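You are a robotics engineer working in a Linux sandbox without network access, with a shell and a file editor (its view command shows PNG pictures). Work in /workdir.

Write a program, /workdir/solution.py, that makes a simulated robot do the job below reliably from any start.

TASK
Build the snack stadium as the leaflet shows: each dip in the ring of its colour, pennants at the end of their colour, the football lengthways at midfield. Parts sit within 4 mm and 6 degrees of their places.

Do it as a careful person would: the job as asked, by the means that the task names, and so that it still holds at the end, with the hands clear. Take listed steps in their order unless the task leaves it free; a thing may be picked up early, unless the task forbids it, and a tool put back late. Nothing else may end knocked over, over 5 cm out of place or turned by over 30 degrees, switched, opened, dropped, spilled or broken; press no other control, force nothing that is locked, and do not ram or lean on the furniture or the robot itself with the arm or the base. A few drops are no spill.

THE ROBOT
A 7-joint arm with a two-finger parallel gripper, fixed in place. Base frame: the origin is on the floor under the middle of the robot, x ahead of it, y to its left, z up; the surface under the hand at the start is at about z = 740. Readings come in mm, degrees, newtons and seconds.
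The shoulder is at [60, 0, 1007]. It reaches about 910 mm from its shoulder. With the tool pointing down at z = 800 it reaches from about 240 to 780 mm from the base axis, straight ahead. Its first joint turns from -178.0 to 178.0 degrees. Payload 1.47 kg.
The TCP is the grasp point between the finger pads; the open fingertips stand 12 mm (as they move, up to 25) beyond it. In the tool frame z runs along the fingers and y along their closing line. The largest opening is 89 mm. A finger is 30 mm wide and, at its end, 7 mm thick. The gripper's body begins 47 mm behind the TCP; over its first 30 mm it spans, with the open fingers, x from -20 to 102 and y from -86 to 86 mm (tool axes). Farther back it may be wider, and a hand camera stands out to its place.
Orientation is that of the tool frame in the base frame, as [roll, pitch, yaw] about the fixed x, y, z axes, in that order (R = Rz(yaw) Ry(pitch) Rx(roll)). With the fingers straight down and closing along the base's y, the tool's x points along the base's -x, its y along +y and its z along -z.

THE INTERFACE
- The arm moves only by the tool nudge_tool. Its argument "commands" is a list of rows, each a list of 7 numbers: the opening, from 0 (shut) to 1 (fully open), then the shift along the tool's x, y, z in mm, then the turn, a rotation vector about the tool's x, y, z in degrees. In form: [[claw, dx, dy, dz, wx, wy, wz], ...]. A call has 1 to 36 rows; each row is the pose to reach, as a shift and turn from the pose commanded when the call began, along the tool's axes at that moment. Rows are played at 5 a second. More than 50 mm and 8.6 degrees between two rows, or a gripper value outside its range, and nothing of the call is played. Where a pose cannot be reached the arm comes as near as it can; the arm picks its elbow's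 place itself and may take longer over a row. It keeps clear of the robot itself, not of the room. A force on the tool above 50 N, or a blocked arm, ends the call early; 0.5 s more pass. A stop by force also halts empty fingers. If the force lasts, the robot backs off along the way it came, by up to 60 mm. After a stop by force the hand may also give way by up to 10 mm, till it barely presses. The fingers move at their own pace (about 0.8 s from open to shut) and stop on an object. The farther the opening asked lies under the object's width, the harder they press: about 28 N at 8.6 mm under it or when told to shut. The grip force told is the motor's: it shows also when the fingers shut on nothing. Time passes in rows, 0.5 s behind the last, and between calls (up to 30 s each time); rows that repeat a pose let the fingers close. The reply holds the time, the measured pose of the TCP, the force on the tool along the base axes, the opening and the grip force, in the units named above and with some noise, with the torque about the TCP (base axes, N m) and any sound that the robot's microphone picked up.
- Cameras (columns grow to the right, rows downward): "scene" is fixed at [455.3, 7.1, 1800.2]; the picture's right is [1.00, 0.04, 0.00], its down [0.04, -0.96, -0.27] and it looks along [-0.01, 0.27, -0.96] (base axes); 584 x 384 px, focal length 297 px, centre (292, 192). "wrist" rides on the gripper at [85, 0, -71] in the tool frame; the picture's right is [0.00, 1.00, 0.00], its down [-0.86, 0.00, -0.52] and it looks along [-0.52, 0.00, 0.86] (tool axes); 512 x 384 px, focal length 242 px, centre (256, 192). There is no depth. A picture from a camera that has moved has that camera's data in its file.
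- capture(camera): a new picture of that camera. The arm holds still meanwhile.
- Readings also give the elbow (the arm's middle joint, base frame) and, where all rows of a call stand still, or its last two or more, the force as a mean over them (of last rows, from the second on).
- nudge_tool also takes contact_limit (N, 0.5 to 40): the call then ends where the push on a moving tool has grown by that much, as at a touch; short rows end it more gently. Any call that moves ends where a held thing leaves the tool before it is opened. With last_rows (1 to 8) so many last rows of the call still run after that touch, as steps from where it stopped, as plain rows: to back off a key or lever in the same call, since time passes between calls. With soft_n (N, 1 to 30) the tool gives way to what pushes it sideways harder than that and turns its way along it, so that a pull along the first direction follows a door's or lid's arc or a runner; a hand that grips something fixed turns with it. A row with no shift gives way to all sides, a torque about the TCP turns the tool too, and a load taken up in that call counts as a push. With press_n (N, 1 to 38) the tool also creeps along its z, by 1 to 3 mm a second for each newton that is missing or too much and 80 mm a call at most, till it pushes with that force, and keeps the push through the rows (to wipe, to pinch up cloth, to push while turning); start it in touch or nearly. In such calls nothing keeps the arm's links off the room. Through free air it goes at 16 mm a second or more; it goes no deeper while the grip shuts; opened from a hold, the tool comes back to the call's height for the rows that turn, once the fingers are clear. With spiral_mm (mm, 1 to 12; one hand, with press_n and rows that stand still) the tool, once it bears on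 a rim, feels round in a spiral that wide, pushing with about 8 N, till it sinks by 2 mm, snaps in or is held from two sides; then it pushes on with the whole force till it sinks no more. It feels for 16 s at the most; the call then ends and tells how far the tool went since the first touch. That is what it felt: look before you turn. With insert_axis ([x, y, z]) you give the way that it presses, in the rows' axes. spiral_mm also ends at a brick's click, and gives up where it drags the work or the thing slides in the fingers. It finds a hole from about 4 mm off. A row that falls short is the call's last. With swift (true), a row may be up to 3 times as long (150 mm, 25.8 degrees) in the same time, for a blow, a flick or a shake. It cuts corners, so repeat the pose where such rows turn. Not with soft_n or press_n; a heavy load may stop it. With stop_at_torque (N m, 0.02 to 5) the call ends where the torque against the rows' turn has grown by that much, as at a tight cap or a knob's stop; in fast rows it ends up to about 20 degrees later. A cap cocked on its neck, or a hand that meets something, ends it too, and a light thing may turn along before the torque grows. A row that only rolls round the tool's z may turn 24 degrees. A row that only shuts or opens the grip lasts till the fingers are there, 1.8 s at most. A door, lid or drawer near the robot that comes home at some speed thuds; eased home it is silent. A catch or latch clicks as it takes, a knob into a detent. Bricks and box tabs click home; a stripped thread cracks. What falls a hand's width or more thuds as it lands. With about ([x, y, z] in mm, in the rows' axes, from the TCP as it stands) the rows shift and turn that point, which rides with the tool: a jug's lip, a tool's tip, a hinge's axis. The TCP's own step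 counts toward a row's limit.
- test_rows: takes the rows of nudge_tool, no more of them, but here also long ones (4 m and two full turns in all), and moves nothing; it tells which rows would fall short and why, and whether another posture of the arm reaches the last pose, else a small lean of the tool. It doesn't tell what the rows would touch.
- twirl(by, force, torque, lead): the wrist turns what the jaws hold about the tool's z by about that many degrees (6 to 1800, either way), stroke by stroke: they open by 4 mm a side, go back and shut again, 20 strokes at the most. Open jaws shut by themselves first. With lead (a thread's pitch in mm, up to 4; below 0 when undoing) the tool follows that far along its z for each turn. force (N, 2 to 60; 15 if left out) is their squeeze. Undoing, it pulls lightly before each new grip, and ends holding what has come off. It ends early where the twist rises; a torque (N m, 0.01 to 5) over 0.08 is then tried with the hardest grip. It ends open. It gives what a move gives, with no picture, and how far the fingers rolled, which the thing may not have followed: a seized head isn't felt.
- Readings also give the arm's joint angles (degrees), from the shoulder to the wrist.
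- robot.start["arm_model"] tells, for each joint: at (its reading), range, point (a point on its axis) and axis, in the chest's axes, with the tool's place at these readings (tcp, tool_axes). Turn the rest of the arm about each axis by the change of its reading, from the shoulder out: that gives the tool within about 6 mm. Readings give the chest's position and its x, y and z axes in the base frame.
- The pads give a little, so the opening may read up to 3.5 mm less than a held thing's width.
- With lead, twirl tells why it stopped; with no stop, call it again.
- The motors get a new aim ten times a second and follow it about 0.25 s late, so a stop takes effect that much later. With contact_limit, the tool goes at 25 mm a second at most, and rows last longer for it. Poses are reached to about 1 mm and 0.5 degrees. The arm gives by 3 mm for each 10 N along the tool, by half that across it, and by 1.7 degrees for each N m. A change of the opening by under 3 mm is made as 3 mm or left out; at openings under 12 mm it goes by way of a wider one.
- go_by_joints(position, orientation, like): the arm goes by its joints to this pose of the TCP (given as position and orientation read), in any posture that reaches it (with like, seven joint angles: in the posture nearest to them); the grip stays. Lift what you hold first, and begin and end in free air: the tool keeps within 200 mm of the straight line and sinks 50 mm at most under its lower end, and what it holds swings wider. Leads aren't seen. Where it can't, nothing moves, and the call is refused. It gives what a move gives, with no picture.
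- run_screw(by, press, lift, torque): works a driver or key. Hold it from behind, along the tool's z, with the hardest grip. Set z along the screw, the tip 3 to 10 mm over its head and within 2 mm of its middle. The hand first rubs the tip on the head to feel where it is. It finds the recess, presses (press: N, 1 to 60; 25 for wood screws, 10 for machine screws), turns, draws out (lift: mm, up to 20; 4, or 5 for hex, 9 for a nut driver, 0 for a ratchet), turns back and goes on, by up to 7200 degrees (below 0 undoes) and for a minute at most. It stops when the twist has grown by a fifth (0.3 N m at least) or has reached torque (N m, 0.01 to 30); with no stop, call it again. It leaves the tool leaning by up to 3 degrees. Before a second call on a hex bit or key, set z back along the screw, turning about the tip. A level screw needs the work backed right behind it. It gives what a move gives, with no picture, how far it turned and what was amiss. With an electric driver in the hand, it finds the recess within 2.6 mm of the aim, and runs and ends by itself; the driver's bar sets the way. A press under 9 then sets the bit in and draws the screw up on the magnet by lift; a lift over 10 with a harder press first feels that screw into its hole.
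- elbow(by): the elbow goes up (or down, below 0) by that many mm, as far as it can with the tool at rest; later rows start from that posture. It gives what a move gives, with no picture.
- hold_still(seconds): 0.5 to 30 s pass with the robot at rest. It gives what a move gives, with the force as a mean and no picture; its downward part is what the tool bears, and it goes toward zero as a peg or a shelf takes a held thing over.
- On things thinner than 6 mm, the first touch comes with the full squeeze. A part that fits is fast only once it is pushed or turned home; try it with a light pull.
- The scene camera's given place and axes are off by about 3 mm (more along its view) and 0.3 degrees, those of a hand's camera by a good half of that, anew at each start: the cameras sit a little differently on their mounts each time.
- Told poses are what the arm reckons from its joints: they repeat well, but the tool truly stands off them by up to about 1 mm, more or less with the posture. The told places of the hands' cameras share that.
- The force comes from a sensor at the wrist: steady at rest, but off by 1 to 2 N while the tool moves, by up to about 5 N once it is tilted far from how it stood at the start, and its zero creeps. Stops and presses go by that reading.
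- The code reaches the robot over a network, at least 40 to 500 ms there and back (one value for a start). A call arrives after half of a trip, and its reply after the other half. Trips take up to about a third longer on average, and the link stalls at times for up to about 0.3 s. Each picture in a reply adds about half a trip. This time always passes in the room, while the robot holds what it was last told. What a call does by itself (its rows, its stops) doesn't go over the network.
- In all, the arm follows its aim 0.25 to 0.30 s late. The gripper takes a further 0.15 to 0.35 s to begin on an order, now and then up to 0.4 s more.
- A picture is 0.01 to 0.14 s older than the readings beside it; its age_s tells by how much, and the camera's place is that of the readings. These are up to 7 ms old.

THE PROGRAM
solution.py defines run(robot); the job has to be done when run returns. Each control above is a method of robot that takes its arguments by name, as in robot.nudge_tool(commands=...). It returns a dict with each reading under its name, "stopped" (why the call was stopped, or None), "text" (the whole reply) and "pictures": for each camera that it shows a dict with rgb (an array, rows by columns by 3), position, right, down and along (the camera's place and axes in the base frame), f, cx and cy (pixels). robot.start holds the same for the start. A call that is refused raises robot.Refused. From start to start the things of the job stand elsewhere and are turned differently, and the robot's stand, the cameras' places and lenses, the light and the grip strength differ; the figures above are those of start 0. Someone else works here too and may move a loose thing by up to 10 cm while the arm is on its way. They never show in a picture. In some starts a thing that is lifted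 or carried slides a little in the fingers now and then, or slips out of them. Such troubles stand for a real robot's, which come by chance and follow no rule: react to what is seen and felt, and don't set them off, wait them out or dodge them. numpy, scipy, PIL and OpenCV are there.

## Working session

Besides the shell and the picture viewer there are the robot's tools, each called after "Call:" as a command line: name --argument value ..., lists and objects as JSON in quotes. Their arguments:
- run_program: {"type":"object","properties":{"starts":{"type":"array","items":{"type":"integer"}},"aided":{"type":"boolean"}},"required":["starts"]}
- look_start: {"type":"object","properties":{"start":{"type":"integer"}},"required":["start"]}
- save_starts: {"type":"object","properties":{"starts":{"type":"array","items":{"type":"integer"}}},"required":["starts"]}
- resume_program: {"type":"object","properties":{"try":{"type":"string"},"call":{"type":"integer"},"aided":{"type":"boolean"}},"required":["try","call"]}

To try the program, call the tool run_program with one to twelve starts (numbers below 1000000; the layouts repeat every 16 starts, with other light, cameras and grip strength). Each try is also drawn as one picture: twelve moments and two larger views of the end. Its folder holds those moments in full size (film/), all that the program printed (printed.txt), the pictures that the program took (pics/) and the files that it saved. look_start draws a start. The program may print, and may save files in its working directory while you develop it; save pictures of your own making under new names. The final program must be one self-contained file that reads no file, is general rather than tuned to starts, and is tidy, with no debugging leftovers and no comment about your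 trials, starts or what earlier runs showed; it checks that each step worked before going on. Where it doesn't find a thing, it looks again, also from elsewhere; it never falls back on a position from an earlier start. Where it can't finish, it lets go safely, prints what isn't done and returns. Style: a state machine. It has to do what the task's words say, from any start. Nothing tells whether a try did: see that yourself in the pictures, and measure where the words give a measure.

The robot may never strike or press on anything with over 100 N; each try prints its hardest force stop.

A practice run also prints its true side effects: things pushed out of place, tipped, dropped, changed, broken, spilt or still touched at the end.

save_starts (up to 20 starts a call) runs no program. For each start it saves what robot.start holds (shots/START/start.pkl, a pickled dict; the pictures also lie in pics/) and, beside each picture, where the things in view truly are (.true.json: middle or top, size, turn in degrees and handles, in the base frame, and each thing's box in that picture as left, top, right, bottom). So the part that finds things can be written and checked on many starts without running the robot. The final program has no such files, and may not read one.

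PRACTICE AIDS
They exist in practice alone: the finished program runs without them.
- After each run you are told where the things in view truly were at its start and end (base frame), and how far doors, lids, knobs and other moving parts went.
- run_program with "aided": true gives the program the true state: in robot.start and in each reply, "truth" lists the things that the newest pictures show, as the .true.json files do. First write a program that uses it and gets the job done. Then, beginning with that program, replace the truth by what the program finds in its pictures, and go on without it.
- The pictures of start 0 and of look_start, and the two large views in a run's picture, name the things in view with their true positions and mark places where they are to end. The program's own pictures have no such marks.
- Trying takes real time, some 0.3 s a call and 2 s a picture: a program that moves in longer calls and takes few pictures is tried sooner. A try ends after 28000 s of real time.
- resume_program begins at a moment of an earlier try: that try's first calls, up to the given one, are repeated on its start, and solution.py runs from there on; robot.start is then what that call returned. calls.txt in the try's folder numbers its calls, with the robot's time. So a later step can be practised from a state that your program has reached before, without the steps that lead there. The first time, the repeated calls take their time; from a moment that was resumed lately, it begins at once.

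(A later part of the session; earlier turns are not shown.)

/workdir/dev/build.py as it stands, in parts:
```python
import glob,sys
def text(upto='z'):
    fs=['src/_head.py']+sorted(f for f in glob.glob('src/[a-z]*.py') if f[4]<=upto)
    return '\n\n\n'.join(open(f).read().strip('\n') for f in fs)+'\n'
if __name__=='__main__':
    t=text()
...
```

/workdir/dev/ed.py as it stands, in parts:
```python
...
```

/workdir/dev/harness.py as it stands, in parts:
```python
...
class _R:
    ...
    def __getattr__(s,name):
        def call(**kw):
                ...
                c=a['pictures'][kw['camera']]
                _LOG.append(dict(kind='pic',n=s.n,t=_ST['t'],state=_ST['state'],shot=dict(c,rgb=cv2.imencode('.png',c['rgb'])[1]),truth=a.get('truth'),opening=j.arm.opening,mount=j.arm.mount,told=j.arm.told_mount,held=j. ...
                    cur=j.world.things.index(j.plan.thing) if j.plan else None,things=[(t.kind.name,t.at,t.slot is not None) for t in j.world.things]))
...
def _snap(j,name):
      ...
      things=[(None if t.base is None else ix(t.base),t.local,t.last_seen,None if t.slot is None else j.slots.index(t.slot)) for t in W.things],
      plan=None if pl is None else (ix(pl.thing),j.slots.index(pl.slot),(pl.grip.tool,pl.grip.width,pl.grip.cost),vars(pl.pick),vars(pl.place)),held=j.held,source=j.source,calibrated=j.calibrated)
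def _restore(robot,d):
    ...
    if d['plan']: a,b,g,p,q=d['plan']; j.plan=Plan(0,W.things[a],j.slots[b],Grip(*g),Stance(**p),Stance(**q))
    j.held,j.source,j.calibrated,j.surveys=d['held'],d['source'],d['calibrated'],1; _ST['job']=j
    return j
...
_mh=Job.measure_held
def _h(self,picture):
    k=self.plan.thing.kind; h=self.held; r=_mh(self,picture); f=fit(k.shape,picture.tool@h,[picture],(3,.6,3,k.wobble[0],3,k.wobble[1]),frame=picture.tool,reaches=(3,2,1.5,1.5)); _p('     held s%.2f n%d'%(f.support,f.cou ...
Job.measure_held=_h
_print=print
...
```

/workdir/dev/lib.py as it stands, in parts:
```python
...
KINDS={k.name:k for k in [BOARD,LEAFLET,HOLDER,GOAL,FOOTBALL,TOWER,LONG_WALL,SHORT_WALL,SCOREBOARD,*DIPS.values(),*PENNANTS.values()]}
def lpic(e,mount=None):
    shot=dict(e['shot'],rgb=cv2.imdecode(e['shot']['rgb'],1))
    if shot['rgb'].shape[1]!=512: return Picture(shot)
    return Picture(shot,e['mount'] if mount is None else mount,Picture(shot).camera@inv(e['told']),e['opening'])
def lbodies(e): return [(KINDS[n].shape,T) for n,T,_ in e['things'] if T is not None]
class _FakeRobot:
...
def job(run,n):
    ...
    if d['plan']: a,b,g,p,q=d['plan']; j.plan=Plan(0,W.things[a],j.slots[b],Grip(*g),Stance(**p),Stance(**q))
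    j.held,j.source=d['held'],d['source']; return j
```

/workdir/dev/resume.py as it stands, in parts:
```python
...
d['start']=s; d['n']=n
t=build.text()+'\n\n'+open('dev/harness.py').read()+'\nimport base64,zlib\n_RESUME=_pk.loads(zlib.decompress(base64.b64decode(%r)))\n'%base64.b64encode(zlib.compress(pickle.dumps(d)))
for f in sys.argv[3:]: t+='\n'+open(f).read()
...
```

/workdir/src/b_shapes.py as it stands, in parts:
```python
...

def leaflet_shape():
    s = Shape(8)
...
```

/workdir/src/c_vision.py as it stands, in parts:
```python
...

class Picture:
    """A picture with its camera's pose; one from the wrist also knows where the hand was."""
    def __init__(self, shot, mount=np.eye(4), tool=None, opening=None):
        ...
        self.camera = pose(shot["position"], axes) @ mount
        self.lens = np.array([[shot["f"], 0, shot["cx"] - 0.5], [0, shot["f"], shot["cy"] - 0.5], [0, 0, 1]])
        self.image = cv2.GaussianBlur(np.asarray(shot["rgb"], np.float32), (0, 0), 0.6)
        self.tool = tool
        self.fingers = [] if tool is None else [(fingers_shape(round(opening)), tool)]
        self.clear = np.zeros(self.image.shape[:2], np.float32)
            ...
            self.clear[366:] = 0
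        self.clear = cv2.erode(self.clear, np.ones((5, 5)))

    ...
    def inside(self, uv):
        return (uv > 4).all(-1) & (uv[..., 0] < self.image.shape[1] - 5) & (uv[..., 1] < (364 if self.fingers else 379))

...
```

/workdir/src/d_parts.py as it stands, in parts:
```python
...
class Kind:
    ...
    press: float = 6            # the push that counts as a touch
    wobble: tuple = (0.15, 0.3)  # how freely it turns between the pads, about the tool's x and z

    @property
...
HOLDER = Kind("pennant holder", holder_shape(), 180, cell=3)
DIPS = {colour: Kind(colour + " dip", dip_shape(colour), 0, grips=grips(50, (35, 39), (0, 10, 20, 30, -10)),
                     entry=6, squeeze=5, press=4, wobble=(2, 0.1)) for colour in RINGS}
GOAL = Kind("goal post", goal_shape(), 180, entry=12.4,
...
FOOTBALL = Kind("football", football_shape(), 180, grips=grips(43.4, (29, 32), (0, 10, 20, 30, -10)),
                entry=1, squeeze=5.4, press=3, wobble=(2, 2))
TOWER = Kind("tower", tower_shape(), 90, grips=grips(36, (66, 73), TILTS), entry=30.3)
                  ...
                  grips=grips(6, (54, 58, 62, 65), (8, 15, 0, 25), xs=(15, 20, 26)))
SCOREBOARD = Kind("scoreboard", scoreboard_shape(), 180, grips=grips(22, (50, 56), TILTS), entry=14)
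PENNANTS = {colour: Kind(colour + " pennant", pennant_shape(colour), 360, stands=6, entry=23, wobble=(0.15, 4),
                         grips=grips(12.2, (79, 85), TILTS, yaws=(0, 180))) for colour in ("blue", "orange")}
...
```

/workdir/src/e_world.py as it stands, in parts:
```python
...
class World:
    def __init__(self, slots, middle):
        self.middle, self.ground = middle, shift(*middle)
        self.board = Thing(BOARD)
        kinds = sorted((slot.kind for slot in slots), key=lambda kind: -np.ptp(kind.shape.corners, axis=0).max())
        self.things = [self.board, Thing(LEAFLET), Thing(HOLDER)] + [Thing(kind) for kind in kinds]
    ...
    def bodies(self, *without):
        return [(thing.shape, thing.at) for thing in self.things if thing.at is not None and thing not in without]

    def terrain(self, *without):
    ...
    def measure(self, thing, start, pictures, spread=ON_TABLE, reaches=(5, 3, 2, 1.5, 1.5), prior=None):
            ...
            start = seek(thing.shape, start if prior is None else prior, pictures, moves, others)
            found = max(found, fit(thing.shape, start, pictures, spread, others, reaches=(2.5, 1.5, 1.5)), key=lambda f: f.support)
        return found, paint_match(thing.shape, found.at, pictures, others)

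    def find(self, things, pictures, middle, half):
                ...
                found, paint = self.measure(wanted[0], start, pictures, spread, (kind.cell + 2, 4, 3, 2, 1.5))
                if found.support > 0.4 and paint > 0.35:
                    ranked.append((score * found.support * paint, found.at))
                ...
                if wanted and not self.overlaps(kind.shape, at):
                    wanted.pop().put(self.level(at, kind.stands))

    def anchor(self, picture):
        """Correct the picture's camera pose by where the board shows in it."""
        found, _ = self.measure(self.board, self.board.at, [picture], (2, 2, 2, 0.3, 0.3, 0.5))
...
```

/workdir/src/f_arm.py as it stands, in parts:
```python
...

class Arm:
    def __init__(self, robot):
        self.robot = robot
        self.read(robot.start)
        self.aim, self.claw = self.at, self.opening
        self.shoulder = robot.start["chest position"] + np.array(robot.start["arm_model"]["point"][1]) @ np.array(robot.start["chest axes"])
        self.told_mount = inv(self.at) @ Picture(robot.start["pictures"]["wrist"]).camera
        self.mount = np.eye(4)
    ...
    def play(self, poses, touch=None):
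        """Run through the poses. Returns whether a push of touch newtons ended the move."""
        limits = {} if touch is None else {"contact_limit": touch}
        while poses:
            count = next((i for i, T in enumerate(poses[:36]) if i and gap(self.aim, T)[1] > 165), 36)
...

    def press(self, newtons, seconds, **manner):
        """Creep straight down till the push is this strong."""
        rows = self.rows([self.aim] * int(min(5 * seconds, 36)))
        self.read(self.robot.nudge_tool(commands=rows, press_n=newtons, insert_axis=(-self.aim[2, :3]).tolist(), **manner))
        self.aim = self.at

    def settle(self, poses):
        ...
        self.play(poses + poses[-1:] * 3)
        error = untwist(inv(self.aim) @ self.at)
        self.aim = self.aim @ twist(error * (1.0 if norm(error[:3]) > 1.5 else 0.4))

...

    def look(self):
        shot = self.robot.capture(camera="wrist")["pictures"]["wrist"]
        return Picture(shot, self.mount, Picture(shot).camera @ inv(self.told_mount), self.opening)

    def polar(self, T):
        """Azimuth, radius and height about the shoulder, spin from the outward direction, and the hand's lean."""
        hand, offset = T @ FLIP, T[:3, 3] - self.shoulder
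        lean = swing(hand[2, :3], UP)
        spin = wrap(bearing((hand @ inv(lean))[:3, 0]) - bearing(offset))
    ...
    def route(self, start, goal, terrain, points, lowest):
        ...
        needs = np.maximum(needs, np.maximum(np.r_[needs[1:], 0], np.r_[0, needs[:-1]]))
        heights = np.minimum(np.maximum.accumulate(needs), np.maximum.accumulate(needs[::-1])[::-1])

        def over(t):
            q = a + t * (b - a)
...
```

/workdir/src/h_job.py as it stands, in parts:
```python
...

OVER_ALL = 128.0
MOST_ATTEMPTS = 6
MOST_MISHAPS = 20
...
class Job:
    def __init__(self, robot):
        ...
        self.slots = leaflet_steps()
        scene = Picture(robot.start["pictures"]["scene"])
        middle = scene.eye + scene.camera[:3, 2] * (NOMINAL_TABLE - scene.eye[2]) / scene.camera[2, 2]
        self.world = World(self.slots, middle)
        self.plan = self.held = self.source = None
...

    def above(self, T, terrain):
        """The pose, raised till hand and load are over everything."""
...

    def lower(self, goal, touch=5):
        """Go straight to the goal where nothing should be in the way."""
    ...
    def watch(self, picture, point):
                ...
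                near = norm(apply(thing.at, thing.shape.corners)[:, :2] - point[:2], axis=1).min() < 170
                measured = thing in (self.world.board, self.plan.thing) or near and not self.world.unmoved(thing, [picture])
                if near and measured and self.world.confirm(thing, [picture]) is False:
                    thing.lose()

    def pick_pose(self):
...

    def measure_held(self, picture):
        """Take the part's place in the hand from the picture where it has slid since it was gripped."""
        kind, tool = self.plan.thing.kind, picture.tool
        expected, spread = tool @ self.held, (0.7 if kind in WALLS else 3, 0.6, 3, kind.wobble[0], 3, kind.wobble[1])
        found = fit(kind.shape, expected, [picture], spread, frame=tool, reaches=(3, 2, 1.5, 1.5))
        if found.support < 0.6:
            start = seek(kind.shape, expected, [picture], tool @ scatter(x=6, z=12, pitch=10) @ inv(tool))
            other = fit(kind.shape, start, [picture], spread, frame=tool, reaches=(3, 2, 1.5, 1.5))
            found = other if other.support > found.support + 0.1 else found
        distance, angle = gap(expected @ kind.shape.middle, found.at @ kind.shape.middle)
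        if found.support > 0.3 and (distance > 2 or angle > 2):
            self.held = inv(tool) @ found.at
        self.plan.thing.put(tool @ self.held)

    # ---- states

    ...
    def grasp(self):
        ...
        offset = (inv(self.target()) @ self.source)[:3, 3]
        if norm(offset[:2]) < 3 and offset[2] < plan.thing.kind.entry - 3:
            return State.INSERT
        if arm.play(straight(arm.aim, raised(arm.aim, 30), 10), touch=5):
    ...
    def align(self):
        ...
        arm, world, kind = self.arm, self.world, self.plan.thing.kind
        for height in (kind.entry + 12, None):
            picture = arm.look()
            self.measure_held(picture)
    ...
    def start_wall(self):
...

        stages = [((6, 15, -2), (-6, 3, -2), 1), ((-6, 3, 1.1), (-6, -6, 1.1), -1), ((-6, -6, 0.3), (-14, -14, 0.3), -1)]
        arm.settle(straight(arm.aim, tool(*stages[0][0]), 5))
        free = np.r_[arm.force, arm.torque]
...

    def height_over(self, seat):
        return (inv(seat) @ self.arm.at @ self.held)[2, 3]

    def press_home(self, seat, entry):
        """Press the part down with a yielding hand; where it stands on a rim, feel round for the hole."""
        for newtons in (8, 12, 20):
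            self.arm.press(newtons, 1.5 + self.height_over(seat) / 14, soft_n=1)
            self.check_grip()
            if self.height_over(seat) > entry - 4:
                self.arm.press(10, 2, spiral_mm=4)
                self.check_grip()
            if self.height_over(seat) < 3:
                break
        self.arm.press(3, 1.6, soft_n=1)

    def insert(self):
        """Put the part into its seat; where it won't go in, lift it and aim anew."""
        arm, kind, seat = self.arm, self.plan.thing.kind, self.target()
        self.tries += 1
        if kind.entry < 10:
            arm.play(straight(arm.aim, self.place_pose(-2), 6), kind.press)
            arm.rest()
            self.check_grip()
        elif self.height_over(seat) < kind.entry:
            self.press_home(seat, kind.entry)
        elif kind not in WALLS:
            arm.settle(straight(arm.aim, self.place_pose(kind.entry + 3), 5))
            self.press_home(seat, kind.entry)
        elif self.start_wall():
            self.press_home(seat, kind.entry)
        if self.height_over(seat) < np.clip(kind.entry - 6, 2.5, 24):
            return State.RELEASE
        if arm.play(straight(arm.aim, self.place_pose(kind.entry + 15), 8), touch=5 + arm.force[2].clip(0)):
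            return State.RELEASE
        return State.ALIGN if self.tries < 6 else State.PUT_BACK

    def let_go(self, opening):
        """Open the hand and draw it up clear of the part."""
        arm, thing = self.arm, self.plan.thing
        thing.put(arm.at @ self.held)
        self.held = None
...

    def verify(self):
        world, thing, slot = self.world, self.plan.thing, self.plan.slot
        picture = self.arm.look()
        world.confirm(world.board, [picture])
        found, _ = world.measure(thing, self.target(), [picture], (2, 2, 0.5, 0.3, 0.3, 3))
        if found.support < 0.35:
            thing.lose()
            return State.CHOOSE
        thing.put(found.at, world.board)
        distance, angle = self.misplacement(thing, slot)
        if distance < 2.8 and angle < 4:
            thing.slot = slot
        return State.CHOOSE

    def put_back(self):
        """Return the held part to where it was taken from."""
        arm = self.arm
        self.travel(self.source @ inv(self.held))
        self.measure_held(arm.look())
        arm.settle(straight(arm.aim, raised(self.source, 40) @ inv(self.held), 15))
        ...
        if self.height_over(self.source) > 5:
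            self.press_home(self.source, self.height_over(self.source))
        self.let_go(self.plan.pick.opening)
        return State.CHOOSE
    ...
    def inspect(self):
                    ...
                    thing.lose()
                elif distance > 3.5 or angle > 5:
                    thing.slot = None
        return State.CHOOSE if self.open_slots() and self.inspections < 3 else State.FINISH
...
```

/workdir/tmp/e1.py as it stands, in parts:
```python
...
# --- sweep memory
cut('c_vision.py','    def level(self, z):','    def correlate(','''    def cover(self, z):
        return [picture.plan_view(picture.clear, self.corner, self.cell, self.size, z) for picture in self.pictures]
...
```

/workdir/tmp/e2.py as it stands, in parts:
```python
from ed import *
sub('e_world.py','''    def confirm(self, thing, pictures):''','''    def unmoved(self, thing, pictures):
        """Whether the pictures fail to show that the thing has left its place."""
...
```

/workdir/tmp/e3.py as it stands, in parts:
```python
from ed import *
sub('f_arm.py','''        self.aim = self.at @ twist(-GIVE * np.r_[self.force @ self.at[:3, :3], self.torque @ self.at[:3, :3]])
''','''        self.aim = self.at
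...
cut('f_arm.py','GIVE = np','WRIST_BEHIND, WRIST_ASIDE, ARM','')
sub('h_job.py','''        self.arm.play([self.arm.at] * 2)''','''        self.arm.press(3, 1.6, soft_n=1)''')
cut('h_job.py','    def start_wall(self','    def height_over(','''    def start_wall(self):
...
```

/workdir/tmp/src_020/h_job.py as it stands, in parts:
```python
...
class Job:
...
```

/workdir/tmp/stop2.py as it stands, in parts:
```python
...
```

```bash
cd /workdir; cp -r src tmp/src_024; PYTHONPATH=dev python - <<'E'
from ed import *
# --- one frame for pictures and hand
cut('c_vision.py','class Picture:','        self.lens','''def told_camera(shot):
    return pose(shot["position"], Rotation.from_matrix(np.c_[shot["right"], shot["down"], shot["along"]]).as_matrix())


class Picture:
    """A picture of the wrist camera, with where camera and hand were."""

    def __init__(self, shot, camera, tool, opening):
        self.camera, self.tool = camera, tool
''')
cut('c_vision.py','        self.tool = tool\n        self.fingers','        self.clear = cv2.erode','''        self.fingers = [(fingers_shape(round(opening)), tool)]
        self.clear = np.zeros(self.image.shape[:2], np.float32)
        self.clear[2:366, 2:-2] = 1
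        for corners, _ in self.fingers[0][0].solids:
            cv2.fillConvexPoly(self.clear, cv2.convexHull(self.project(apply(tool, corners)).round().astype(np.int32)), 0)
''')
sub('c_vision.py','(uv[..., 1] < (364 if self.fingers else 379))','(uv[..., 1] < 364)')
sub('f_arm.py','Picture(robot.start["pictures"]["wrist"]).camera','told_camera(robot.start["pictures"]["wrist"])')
cut('f_arm.py','    def look(self):','    def polar','''    def look(self):
        """A wrist picture, placed by the hand's own reading so that what is seen and what is done agree."""
        reply = self.robot.capture(camera="wrist")
        shot = reply["pictures"]["wrist"]
        tool = pose(reply["position"], (told_camera(shot) @ inv(self.told_mount))[:3, :3])
        return Picture(shot, tool @ self.told_mount @ self.mount, tool, self.opening)

''')
sub('h_job.py','''        scene = Picture(robot.start["pictures"]["scene"])
        middle = scene.eye + scene.camera[:3, 2] * (NOMINAL_TABLE - scene.eye[2]) / scene.camera[2, 2]
''','''        scene = told_camera(robot.start["pictures"]["scene"])
        middle = apply(scene, (0, 0, (NOMINAL_TABLE - scene[2, 3]) / scene[2, 2]))
''')
# --- rows never too long
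sub('f_arm.py','''class Arm:
''','''def spaced(start, poses):
    """The poses, with more between those that lie too far apart for a row."""
    result = []
    for a, b in zip([start] + poses, poses):
        step = untwist(inv(a) @ b)
        count = int(max(norm(step[:3]) / 47, norm(step[3:]) / 7.7)) + 1
        result += [a @ twist(step * (k + 1) / count) for k in range(count)]
    return result


class Arm:
''')
sub('f_arm.py','''        limits = {} if touch is None else {"contact_limit": touch}
''','''        limits, poses = {} if touch is None else {"contact_limit": touch}, spaced(self.aim, poses)
''')
sub('f_arm.py','''    def press(self, newtons, seconds, **manner):
        """Creep straight down till the push is this strong."""
''','''    def press(self, newtons, seconds):
        """Creep straight down till the push is this strong, and give way to what pushes sideways."""
''')
sub('f_arm.py','''insert_axis=(-self.aim[2, :3]).tolist(), **manner))''','''insert_axis=(-self.aim[2, :3]).tolist(),
                                        soft_n=1 + min(float(norm(self.idle[:2])), 2)))''')
sub('f_arm.py','''        error = untwist(inv(self.aim) @ self.at)
''','''        error, self.idle = untwist(inv(self.aim) @ self.at), self.force
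''')
sub('f_arm.py','self.aim, self.claw = self.at, self.opening','self.aim, self.claw, self.idle = self.at, self.opening, self.force')
sub('f_arm.py','''        heights = np.minimum(np.maximum.accumulate(needs), np.maximum.accumulate(needs[::-1])[::-1])
''','''        heights = np.minimum(np.maximum.accumulate(needs), np.maximum.accumulate(needs[::-1])[::-1])
        heights = (heights - abs(s - s[:, None]) * max(gap(start, goal)[0], 100)).max(1)
''')
# --- world
sub('e_world.py','''            found = max(found, fit(thing.shape, start, pictures, spread, others, reaches=(2.5, 1.5, 1.5)), key=lambda f: f.support)
''','''            other = fit(thing.shape, start, pictures, spread, others, reaches=(2.5, 1.5, 1.5))
            found = other if other.support > found.support + 0.1 else found
''')
sub('e_world.py','''        self.board = Thing(BOARD)
''','''        self.board, self.rack = Thing(BOARD), []
''')
sub('e_world.py','''        return [(thing.shape, thing.at) for thing in self.things if thing.at is not None and thing not in without]
''','''        return self.rack + [(thing.shape, thing.at) for thing in self.things if thing.at is not None and thing not in without]
''')
sub('e_world.py','''                    wanted.pop().put(self.level(at, kind.stands))
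''','''                    wanted.pop().put(self.level(at, kind.stands))
                    if kind in WALLS and len(self.rack) < 4:
                        self.rack.append((RACK_BAY, self.level(at)))
''')
sub('b_shapes.py','def leaflet_shape():','''def rack_bay_shape():
    """The stretch of the rack that bears one wall."""
    s = Shape()
    s.box(80, 20, 0, 7.5)
    for x, y in lattice([-70, 70], [-8, 8]):
        s.box(7, 3.7, 7.5, 24, x, y)
    return s


def leaflet_shape():''')
sub('d_parts.py','''DIPS = {''','''RACK_BAY = rack_bay_shape()
DIPS = {''')
sub('d_parts.py','''    wobble: tuple = (0.15, 0.3)  # how freely it turns between the pads, about the tool's x and z
''','''    wobble: float = 0.3         # how freely it turns about the upright between the pads
    tolerance: float = 3.5      # how far off its place it may seem and still be left
''')
sub('d_parts.py',', wobble=(2, 0.1))',')')
sub('d_parts.py','wobble=(2, 2))','wobble=2, tolerance=2.3)')
sub('d_parts.py','TILTS), entry=14)','TILTS), entry=14, tolerance=2.3)')
sub('d_parts.py','wobble=(0.15, 4)','wobble=4')
# --- job
sub('h_job.py','OVER_ALL = 128.0\n','OVER_ALL, CARRY_HEIGHT = 128.0, 40.0\n')
cut('h_job.py','    def above(self','    def lower(self','''    def headroom(self):
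        """How high over the table to move: low with a load, unless something stands unseen."""
        return OVER_ALL if self.held is None or self.world.lost() else CARRY_HEIGHT

    def above(self, T, terrain):
        """The pose, raised till hand and load are over everything."""
        points = apply(T, self.bulk())
        return raised(T, max(0, terrain.rise(points)[-1] + 8, self.world.table + self.headroom() - points[:, 2].min()))

    def travel(self, goal, over=None):
        terrain, lowest = self.terrain(), self.world.table + (over or self.headroom())
        self.arm.settle(self.arm.route(self.arm.aim, self.above(goal, terrain), terrain, self.bulk(), lowest))

''')
sub('h_job.py','''                measured = thing in (self.world.board, self.plan.thing) or near and not self.world.unmoved(thing, [picture])
                if near and measured and self.world.confirm(thing, [picture]) is False:
                    thing.lose()
''','''                if near and (thing is self.plan.thing or not self.world.unmoved(thing, [picture])):
                    if self.world.confirm(thing, [picture]) is False:
                        thing.lose()
''')
cut('h_job.py','    def measure_held(self','    # ---- states','''    def measure_held(self, picture):
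        """Correct the part's place in the hand where it has slid or twisted. A wall, seen edge on, doesn't show that."""
        kind, expected = self.plan.thing.kind, picture.tool @ self.held
        if kind not in WALLS:
            frame, sunk = shift(*expected[:3, 3]), seek(kind.shape, expected, [picture], raised(scatter(z=9), -5))
            kept, slid = (fit(kind.shape, start, [picture], (0.4, 0.4, z, 0.2, 0.2, kind.wobble), frame=frame, reaches=(2.5, 1.5, 1.5))
                          for start, z in ((expected, 0.4), (sunk, 1.5)))
            has_slid = slid.support > max(kept.support + 0.08, 0.35) and abs(slid.at[2, 3] - expected[2, 3]) > 2.5
            step = untwist(inv(expected) @ (slid if has_slid else kept).at)
            self.held = self.held @ flat(0, 0, step[2] * has_slid, step[5] * (abs(step[5]) > 1.5))
        self.plan.thing.put(picture.tool @ self.held)

''')
sub('h_job.py','''        if norm(offset[:2]) < 3 and offset[2] < plan.thing.kind.entry - 3:
''','''        if plan.thing.kind in (GOAL, TOWER, *WALLS) and norm(offset[:2]) < 3 and offset[2] < plan.thing.kind.entry - 3:
''')
sub('h_job.py','''        for height in (kind.entry + 12, None):
''','''        for height in (kind.entry + (22 if kind in WALLS else 12), None):
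''')
sub('h_job.py','''        stages = [((6, 15, -2), (-6, 3, -2), 1), ((-6, 3, 1.1), (-6, -6, 1.1), -1), ((-6, -6, 0.3), (-14, -14, 0.3), -1)]
''','''        stages = [((9, 23, -2), (-6, 8, -2), 1), ((-6, 8, 0.5), (-6, -6, 1.1), -1), ((-6, -6, 0.3), (-14, -14, 0.3), -1)]
''')
cut('h_job.py','    def height_over(self','    def let_go(self','''    def height_over(self, seat):
        return (inv(seat) @ self.arm.at @ self.held)[2, 3]

    def entered(self, seat, depth):
        """Whether the held part is over the seat and lower than depth."""
        x, y, z = (inv(seat) @ self.arm.at @ self.held)[:3, 3]
        return z < depth and np.hypot(x, y) < 8

    def feel_in(self, seat, entry):
        """Set the part down lightly on spots ever farther round the aim, till it sinks in."""
        arm = self.arm
        heading = bearing(np.cross(UP, arm.aim[:3, 1]))
        for k in [0, *range(6 * self.tries - 5, 6 * self.tries + 1)]:
            spot = apply(turn("z", heading), apply(turn("z", 137.5 * k), (np.sqrt(k), 0, 0)) * (1.1, 0.75, 0))
            lifted = raised(arm.aim, max(0, entry + 6 - self.height_over(seat)))
            arm.settle(straight(arm.aim, lifted, 5) + straight(lifted, shift(*spot) @ raised(seat, entry + 6) @ inv(self.held), 5))
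            arm.press(6, 2)
            self.check_grip()
            if self.height_over(seat) < entry - 4:
                return self.entered(seat, entry)
        return False

    def press_home(self, seat):
        for newtons in (8, 12, 18):
            self.arm.press(newtons, 1.5 + max(0, self.height_over(seat)) / 14)
            self.check_grip()
            if self.height_over(seat) < 3:
                break
        self.arm.press(3, 1.6)

    def insert(self):
        """Put the part into its seat; where it won't go in, lift it and aim anew."""
        arm, kind, seat = self.arm, self.plan.thing.kind, self.target()
        self.tries += 1
        if kind.entry < 10:
            arm.play(straight(arm.aim, self.place_pose(-2), 6), kind.press)
            arm.rest()
            self.check_grip()
        elif self.entered(seat, kind.entry) or (self.start_wall() if kind in WALLS else self.feel_in(seat, kind.entry)):
            self.press_home(seat)
        if self.entered(seat, np.clip(kind.entry - 5, 2.5, 24)):
            return State.RELEASE
        if arm.play(straight(arm.aim, raised(arm.aim, kind.entry + 22 - self.height_over(seat)), 8), touch=5 + arm.force[2].clip(0)):
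            return State.RELEASE
        return State.ALIGN if self.tries < 5 else State.PUT_BACK

''')
cut('h_job.py','    def verify(self):','    def put_back(self','''    def verify(self):
        """Look whether the part stands where it should, or else where it was let go."""
        world, thing, slot = self.world, self.plan.thing, self.plan.slot
        picture = self.arm.look()
        world.confirm(world.board, [picture])
        found, paint = world.measure(thing, self.target(), [picture], (2, 2, 0.5, 0.3, 0.3, 3))
        if found.support < 0.7:
            other = world.measure(thing, thing.at, [picture], (2, 2, 2, 0.3, 0.3, 3))
            found, paint = other if other[0].support > found.support + 0.15 else (found, paint)
        if found.support < 0.4 or paint < 0.25:
            thing.lose()
            return State.CHOOSE
        thing.put(found.at, world.board)
        distance, angle = self.misplacement(thing, slot)
        if distance < thing.kind.tolerance and angle < 4:
            thing.slot = slot
        return State.CHOOSE

''')
sub('h_job.py','''            self.press_home(self.source, self.height_over(self.source))
''','''            self.press_home(self.source)
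''')
sub('h_job.py','''                elif distance > 3.5 or angle > 5:
''','''                elif found.support > 0.45 and (distance > 1.4 * thing.kind.tolerance or angle > 5.5):
''')
E
python - <<'E'
import sys; sys.path.insert(0,'/workdir/dev')
from ed import *
import os; os.chdir('/workdir')
sub('dev/harness.py',"truth=a.get('truth'),opening","truth=a.get('truth'),pos=a['position'],opening")
cut('dev/harness.py',"def _h(self,picture):","Job.measure_held=_h",'''def _h(self,picture):
    k=self.plan.thing.kind; h=self.held; r=_mh(self,picture); f=fit(k.shape,picture.tool@h,[picture],(1,.6,1,.2,.5,k.wobble),frame=picture.tool,reaches=(3,2,1.5,1.5)); _p('     held s%.2f n%d'%(f.support,f.count),untwist(inv(picture.tool)@f.at@inv(h)),'SLID %s'%untwist(inv(h)@self.held) if max(gap(h,self.held))>.01 else ''); return r
''')
cut('dev/lib.py',"def lpic(e","def lbodies",'''def lpic(e,mount=None):
    shot=dict(e['shot'],rgb=cv2.imdecode(e['shot']['rgb'],1)); tool=told_camera(shot)@inv(e['told'])
    if 'pos' in e: tool[:3,3]=e['pos']
    return Picture(shot,tool@e['told']@(e['mount'] if mount is None else mount),tool,e['opening'])
''')
sub('dev/harness.py',"held=j.held,source=j.source,calibrated=j.calibrated)","held=j.held,source=j.source,calibrated=j.calibrated,rack=[T for _,T in W.rack])")
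sub('dev/harness.py',"j.held,j.source,j.calibrated,j.surveys=","W.rack=[(RACK_BAY,T) for T in d.get('rack',[])]; j.held,j.source,j.calibrated,j.surveys=")
sub('dev/lib.py',"j.held,j.source=d['held']","W.rack=[(RACK_BAY,T) for T in d.get('rack',[])]; j.held,j.source=d['held']")
E
python dev/build.py dev/harness.py tmp/stop2.py; python tmp/loc.py 024_start10
```

```text
1661 lines
024_start10 cpu 55 lost ['orange pennant']
  board            [342. 400. -45.] s0.85 p0.82 stadium field [-1.  -0.4] -0.2
  leaflet          [509. 637. -43.] s0.57 p0.51
  pennant holder   [650. 222. 140.] s0.85 p0.55
  long wall        [108. 643.  53.] s0.89 p0.85 long stadium wall [-0.3  0.1] -0.4
  long wall        [139. 619.  53.] s0.87 p0.85 long stadium wall [-0.7  1.4] -0.5
  short wall       [ 76. 667.  53.] s0.86 p0.72 short stadium wall [-0.4  0.1] -0.4
  short wall       [ 44. 691.  53.] s0.81 p0.81 short stadium wall [-0.2  0.3] -0.4
  goal post        [517. 478.  96.] s0.74 p0.54 goal post [-0.8  0. ] 0.3
  goal post        [617. 434. 154.] s0.74 p0.58 goal post [-0.9 -0.3] -0.3
  scoreboard       [628. 115.  -2.] s0.85 p0.79 scoreboard [-1.2 -0.2] 0.2
  blue pennant     [666. 209.  50.] s0.77 p0.37
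  orange pennant   [634. 236.  49.] s0.81 p0.43
  blue pennant     [602. 263.  51.] s0.74 p0.42
  tower            [153. 503.  56.] s0.81 p0.60 corner tower [-0.4  1.1] 0.4
  tower            [466. 559.  14.] s0.73 p0.74 corner tower [-0.8  0.1] 0.4
  tower            [153. 349.  74.] s0.76 p0.69 corner tower [-1.6  0.1] 0.5
  tower            [303. 657.  26.] s0.72 p0.80 corner tower [-0.2 -0.1] 0.5
  football         [567.  32.  56.] s0.96 p0.75
  red dip          [516. 240.   1.] s0.66 p0.78 salsa dip [-0.7 -0.4] -37.1
  green dip        [418. 159.   1.] s0.70 p0.86 guacamole dip [-1.2  0.3] 40.3
  yellow dip       [559. 183.   2.] s0.73 p0.75 queso dip [-1.  -0.2] 41.4
  white dip        [514.  87.   3.] s0.70 p0.93 sour cream dip [-1.4 -0.3] 25.6
peak MB 407
```

```bash
cd /workdir; PYTHONPATH=dev python - <<'E'
from ed import *
sub('e_world.py','if found.support > 0.4 and paint > 0.35:','if found.support > 0.42 and found.support * paint > 0.19:')
E
python dev/build.py dev/harness.py tmp/stop2.py
```

```text
1661 lines
```

Call:
run_program --starts '[8,10,5,6]' --aided true

```text
start 8: the program ran to its end; ended at 8 s after 3 calls; force stops 0; side effects: none; picture: runs/025_start8/film.png
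truly, at the start (base frame, mm): stadium field middle [335.0, 340.0, 761.0], turned -41.0 degrees; corner tower middle [91.0, 405.0, 778.0], turned 97.0 degrees; corner tower middle [166.0, 481.0, 778.0], turned -52.0 degrees; corner tower middle [360.0, 594.0, 778.0], turned -94.0 degrees; corner tower middle [469.0, 486.0, 778.0], turned 100.0 degrees; long stadium wall middle [161.0, 568.0, 777.0], turned 37.0 degrees; long stadium wall middle [137.0, 600.0, 777.0], turned 37.0 degrees; short stadium wall middle [113.0, 632.0, 777.0], turned 37.0 degrees; short stadium wall middle [89.0, 664.0, 777.0], turned 37.0 degrees; salsa dip middle [501.0, 160.0, 758.0], turned 105.0 degrees; guacamole dip middle [400.0, 61.0, 758.0], turned -74.0 degrees; queso dip middle [545.0, 74.0, 758.0], turned -44.0 degrees; sour cream dip middle [455.0, -3.0, 758.0], turned -127.0 degrees; goal post middle [567.0, 244.0, 792.0], turned 5.0 degrees; goal post middle [658.0, 321.0, 792.0], turned -82.0 degrees; scoreboard middle [627.0, 153.0, 767.0], turned -59.0 degrees
truly, at the end (base frame, mm): stadium field middle [335.0, 340.0, 761.0], turned -41.0 degrees; corner tower middle [91.0, 405.0, 778.0], turned 97.0 degrees; corner tower middle [166.0, 481.0, 778.0], turned -52.0 degrees; corner tower middle [360.0, 594.0, 778.0], turned -94.0 degrees; corner tower middle [469.0, 486.0, 778.0], turned 100.0 degrees; long stadium wall middle [161.0, 568.0, 777.0], turned 37.0 degrees; long stadium wall middle [137.0, 600.0, 777.0], turned 37.0 degrees; short stadium wall middle [113.0, 632.0, 777.0], turned 37.0 degrees; short stadium wall middle [89.0, 664.0, 777.0], turned 37.0 degrees; salsa dip middle [501.0, 160.0, 758.0], turned 105.0 degrees; guacamole dip middle [400.0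, 61.0, 758.0], turned -74.0 degrees; queso dip middle [545.0, 74.0, 758.0], turned -44.0 degrees; sour cream dip middle [455.0, -3.0, 758.0], turned -127.0 degrees; goal post middle [567.0, 244.0, 792.0], turned 5.0 degrees; goal post middle [658.0, 321.0, 792.0], turned -82.0 degrees; scoreboard middle [627.0, 153.0, 767.0], turned -59.0 degrees
Traceback (most recent call last):
  File "solution.py", line 1655, in run
    else: Job(_R(robot)).work()
          ~~~~~~~~~~~~~~~~~~~^^
  File "solution.py", line 1135, in work
    state = getattr(self, state.name.lower())()
  File "solution.py", line 1625, in g
    _ST['state']=name; _ST['job']=self; t0=_tm.process_time(); _p(name.upper(),'call',self.arm.robot.n); r=f(self); pl=self.plan
                                                                                                           ~^^^^^^
  File "solution.py", line 1271, in survey
    self.pictures.append(arm.look())
                         ~~~~~~~~^^
  File "solution.py", line 979, in look
    reply = self.robot.capture(camera="wrist")
  File "solution.py", line 1589, in call
    _LOG.append(dict(kind='pic',n=s.n,t=_ST['t'],state=_ST['state'],shot=dict(c,rgb=cv2.imencode('.png',c['rgb'])[1]),truth=a.get('truth'),pos=a['position'],opening=j.arm.opening,mount=j.arm.mount,told=j.arm.told_mount,held=j.held,table=j.world.table,
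                                                                                                                                               ~^^^^^^^^^^^^
KeyError: 'position'

start 10: the program ran to its end; ended at 7 s after 3 calls; force stops 0; side effects: none; picture: runs/025_start10/film.png
truly, at the start (base frame, mm): stadium field middle [343.0, 400.0, 761.0], turned -45.0 degrees; corner tower middle [153.0, 502.0, 778.0], turned -34.0 degrees; corner tower middle [155.0, 349.0, 778.0], turned -16.0 degrees; corner tower middle [303.0, 657.0, 778.0], turned 26.0 degrees; corner tower middle [467.0, 559.0, 778.0], turned 14.0 degrees; long stadium wall middle [140.0, 618.0, 777.0], turned 53.0 degrees; long stadium wall middle [108.0, 643.0, 777.0], turned 53.0 degrees; short stadium wall middle [76.0, 667.0, 777.0], turned 53.0 degrees; short stadium wall middle [44.0, 691.0, 777.0], turned 53.0 degrees; salsa dip middle [517.0, 240.0, 758.0], turned -142.0 degrees; guacamole dip middle [419.0, 159.0, 758.0], turned -39.0 degrees; queso dip middle [560.0, 183.0, 758.0], turned -39.0 degrees; sour cream dip middle [515.0, 87.0, 758.0], turned -23.0 degrees; goal post middle [618.0, 434.0, 792.0], turned 154.0 degrees; goal post middle [518.0, 478.0, 792.0], turned 96.0 degrees; scoreboard middle [629.0, 115.0, 767.0], turned 178.0 degrees
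truly, at the end (base frame, mm): stadium field middle [343.0, 400.0, 761.0], turned -45.0 degrees; corner tower middle [153.0, 502.0, 778.0], turned -34.0 degrees; corner tower middle [155.0, 349.0, 778.0], turned -16.0 degrees; corner tower middle [303.0, 657.0, 778.0], turned 26.0 degrees; corner tower middle [467.0, 559.0, 778.0], turned 14.0 degrees; long stadium wall middle [140.0, 618.0, 777.0], turned 53.0 degrees; long stadium wall middle [108.0, 643.0, 777.0], turned 53.0 degrees; short stadium wall middle [76.0, 667.0, 777.0], turned 53.0 degrees; short stadium wall middle [44.0, 691.0, 777.0], turned 53.0 degrees; salsa dip middle [517.0, 240.0, 758.0], turned -142.0 degrees; guacamole dip middle [419.0, 159.0, 758.0], turned -39.0 degrees; queso dip middle [560.0, 183.0, 758.0], turned -39.0 degrees; sour cream dip middle [515.0, 87.0, 758.0], turned -23.0 degrees; goal post middle [618.0, 434.0, 792.0], turned 154.0 degrees; goal post middle [518.0, 478.0, 792.0], turned 96.0 degrees; scoreboard middle [629.0, 115.0, 767.0], turned 178.0 degrees
Traceback (most recent call last):
  File "solution.py", line 1655, in run
    else: Job(_R(robot)).work()
          ~~~~~~~~~~~~~~~~~~~^^
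  File "solution.py", line 1135, in work
    state = getattr(self, state.name.lower())()
  File "solution.py", line 1625, in g
    _ST['state']=name; _ST['job']=self; t0=_tm.process_time(); _p(name.upper(),'call',self.arm.robot.n); r=f(self); pl=self.plan
                                                                                                           ~^^^^^^
  File "solution.py", line 1271, in survey
    self.pictures.append(arm.look())
                         ~~~~~~~~^^
  File "solution.py", line 979, in look
    reply = self.robot.capture(camera="wrist")
  File "solution.py", line 1589, in call
    _LOG.append(dict(kind='pic',n=s.n,t=_ST['t'],state=_ST['state'],shot=dict(c,rgb=cv2.imencode('.png',c['rgb'])[1]),truth=a.get('truth'),pos=a['position'],opening=j.arm.opening,mount=j.arm.mount,told=j.arm.told_mount,held=j.held,table=j.world.table,
                                                                                                                                               ~^^^^^^^^^^^^
KeyError: 'position'

start 5: the program ran to its end; ended at 12 s after 4 calls; force stops 0; side effects: none; picture: runs/025_start5/film.png
truly, at the start (base frame, mm): stadium field middle [308.0, 364.0, 761.0], turned -45.0 degrees; corner tower middle [44.0, 457.0, 778.0], turned 93.0 degrees; corner tower middle [115.0, 489.0, 778.0], turned -43.0 degrees; corner tower middle [220.0, 574.0, 778.0], turned 120.0 degrees; corner tower middle [345.0, 587.0, 778.0], turned -77.0 degrees; long stadium wall middle [143.0, 632.0, 777.0], turned 43.0 degrees; long stadium wall middle [116.0, 661.0, 777.0], turned 43.0 degrees; short stadium wall middle [89.0, 690.0, 777.0], turned 43.0 degrees; short stadium wall middle [61.0, 719.0, 777.0], turned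 43.0 degrees; salsa dip middle [458.0, 193.0, 758.0], turned 21.0 degrees; guacamole dip middle [381.0, 133.0, 758.0], turned -35.0 degrees; queso dip middle [558.0, 133.0, 758.0], turned 38.0 degrees; sour cream dip middle [495.0, 82.0, 758.0], turned -75.0 degrees; goal post middle [449.0, 485.0, 792.0], turned 10.0 degrees; goal post middle [569.0, 371.0, 792.0], turned 137.0 degrees; scoreboard middle [655.0, 80.0, 767.0], turned -30.0 degrees
truly, at the end (base frame, mm): stadium field middle [308.0, 364.0, 761.0], turned -45.0 degrees; corner tower middle [44.0, 457.0, 778.0], turned 93.0 degrees; corner tower middle [115.0, 489.0, 778.0], turned -43.0 degrees; corner tower middle [220.0, 574.0, 778.0], turned 120.0 degrees; corner tower middle [345.0, 587.0, 778.0], turned -77.0 degrees; long stadium wall middle [143.0, 632.0, 777.0], turned 43.0 degrees; long stadium wall middle [116.0, 661.0, 777.0], turned 43.0 degrees; short stadium wall middle [89.0, 690.0, 777.0], turned 43.0 degrees; short stadium wall middle [61.0, 719.0, 777.0], turned 43.0 degrees; salsa dip middle [458.0, 193.0, 758.0], turned 21.0 degrees; guacamole dip middle [381.0, 133.0, 758.0], turned -35.0 degrees; queso dip middle [558.0, 133.0, 758.0], turned 38.0 degrees; sour cream dip middle [495.0, 82.0, 758.0], turned -75.0 degrees; goal post middle [449.0, 485.0, 792.0], turned 10.0 degrees; goal post middle [569.0, 371.0, 792.0], turned 137.0 degrees; scoreboard middle [655.0, 80.0, 767.0], turned -30.0 degrees
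Traceback (most recent call last):
  File "solution.py", line 1655, in run
    else: Job(_R(robot)).work()
          ~~~~~~~~~~~~~~~~~~~^^
  File "solution.py", line 1135, in work
    state = getattr(self, state.name.lower())()
  File "solution.py", line 1625, in g
    _ST['state']=name; _ST['job']=self; t0=_tm.process_time(); _p(name.upper(),'call',self.arm.robot.n); r=f(self); pl=self.plan
                                                                                                           ~^^^^^^
  File "solution.py", line 1271, in survey
    self.pictures.append(arm.look())
                         ~~~~~~~~^^
  File "solution.py", line 979, in look
    reply = self.robot.capture(camera="wrist")
  File "solution.py", line 1589, in call
    _LOG.append(dict(kind='pic',n=s.n,t=_ST['t'],state=_ST['state'],shot=dict(c,rgb=cv2.imencode('.png',c['rgb'])[1]),truth=a.get('truth'),pos=a['position'],opening=j.arm.opening,mount=j.arm.mount,told=j.arm.told_mount,held=j.held,table=j.world.table,
                                                                                                                                               ~^^^^^^^^^^^^
KeyError: 'position'

start 6: the program ran to its end; ended at 11 s after 4 calls; force stops 0; side effects: none; picture: runs/025_start6/film.png
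truly, at the start (base frame, mm): stadium field middle [449.0, 364.0, 761.0], turned -45.0 degrees; corner tower middle [54.0, 574.0, 778.0], turned 52.0 degrees; corner tower middle [257.0, 483.0, 778.0], turned 130.0 degrees; corner tower middle [494.0, 610.0, 778.0], turned 171.0 degrees; corner tower middle [330.0, 554.0, 778.0], turned 1.0 degrees; long stadium wall middle [256.0, 572.0, 777.0], turned 42.0 degrees; long stadium wall middle [229.0, 601.0, 777.0], turned 42.0 degrees; short stadium wall middle [202.0, 631.0, 777.0], turned 42.0 degrees; short stadium wall middle [175.0, 660.0, 777.0], turned 42.0 degrees; salsa dip middle [602.0, 172.0, 758.0], turned -44.0 degrees; guacamole dip middle [456.0, 92.0, 758.0], turned -74.0 degrees; queso dip middle [642.0, 99.0, 758.0], turned -32.0 degrees; sour cream dip middle [548.0, 65.0, 758.0], turned -49.0 degrees; goal post middle [831.0, 299.0, 792.0], turned 158.0 degrees; goal post middle [679.0, 306.0, 792.0], turned 136.0 degrees; scoreboard middle [665.0, 186.0, 767.0], turned -46.0 degrees
truly, at the end (base frame, mm): stadium field middle [449.0, 364.0, 761.0], turned -45.0 degrees; corner tower middle [54.0, 574.0, 778.0], turned 52.0 degrees; corner tower middle [257.0, 483.0, 778.0], turned 130.0 degrees; corner tower middle [494.0, 610.0, 778.0], turned 171.0 degrees; corner tower middle [330.0, 554.0, 778.0], turned 1.0 degrees; long stadium wall middle [256.0, 572.0, 777.0], turned 42.0 degrees; long stadium wall middle [229.0, 601.0, 777.0], turned 42.0 degrees; short stadium wall middle [202.0, 631.0, 777.0], turned 42.0 degrees; short stadium wall middle [175.0, 660.0, 777.0], turned 42.0 degrees; salsa dip middle [602.0, 172.0, 758.0], turned -44.0 degrees; guacamole dip middle [456.0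, 92.0, 758.0], turned -74.0 degrees; queso dip middle [642.0, 99.0, 758.0], turned -32.0 degrees; sour cream dip middle [548.0, 65.0, 758.0], turned -49.0 degrees; goal post middle [831.0, 299.0, 792.0], turned 158.0 degrees; goal post middle [679.0, 306.0, 792.0], turned 136.0 degrees; scoreboard middle [665.0, 186.0, 767.0], turned -46.0 degrees
Traceback (most recent call last):
  File "solution.py", line 1655, in run
    else: Job(_R(robot)).work()
          ~~~~~~~~~~~~~~~~~~~^^
  File "solution.py", line 1135, in work
    state = getattr(self, state.name.lower())()
  File "solution.py", line 1625, in g
    _ST['state']=name; _ST['job']=self; t0=_tm.process_time(); _p(name.upper(),'call',self.arm.robot.n); r=f(self); pl=self.plan
                                                                                                           ~^^^^^^
  File "solution.py", line 1271, in survey
    self.pictures.append(arm.look())
                         ~~~~~~~~^^
  File "solution.py", line 979, in look
    reply = self.robot.capture(camera="wrist")
  File "solution.py", line 1589, in call
    _LOG.append(dict(kind='pic',n=s.n,t=_ST['t'],state=_ST['state'],shot=dict(c,rgb=cv2.imencode('.png',c['rgb'])[1]),truth=a.get('truth'),pos=a['position'],opening=j.arm.opening,mount=j.arm.mount,told=j.arm.told_mount,held=j.held,table=j.world.table,
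                                                                                                                                               ~^^^^^^^^^^^^
KeyError: 'position'
```

```bash
cd /workdir; PYTHONPATH=dev python - <<'E'
from ed import *
sub('f_arm.py','''        reply = self.robot.capture(camera="wrist")
        shot = reply["pictures"]["wrist"]
        tool = pose(reply["position"], (told''','''        shot = self.robot.capture(camera="wrist")["pictures"]["wrist"]
        tool = pose(self.at[:3, 3], (told''')
sub('dev/harness.py',"pos=a['position']","pos=j.arm.at[:3,3]")
E
python dev/build.py dev/harness.py tmp/stop2.py; rm -rf runs/025_*
```

```text
1660 lines
```

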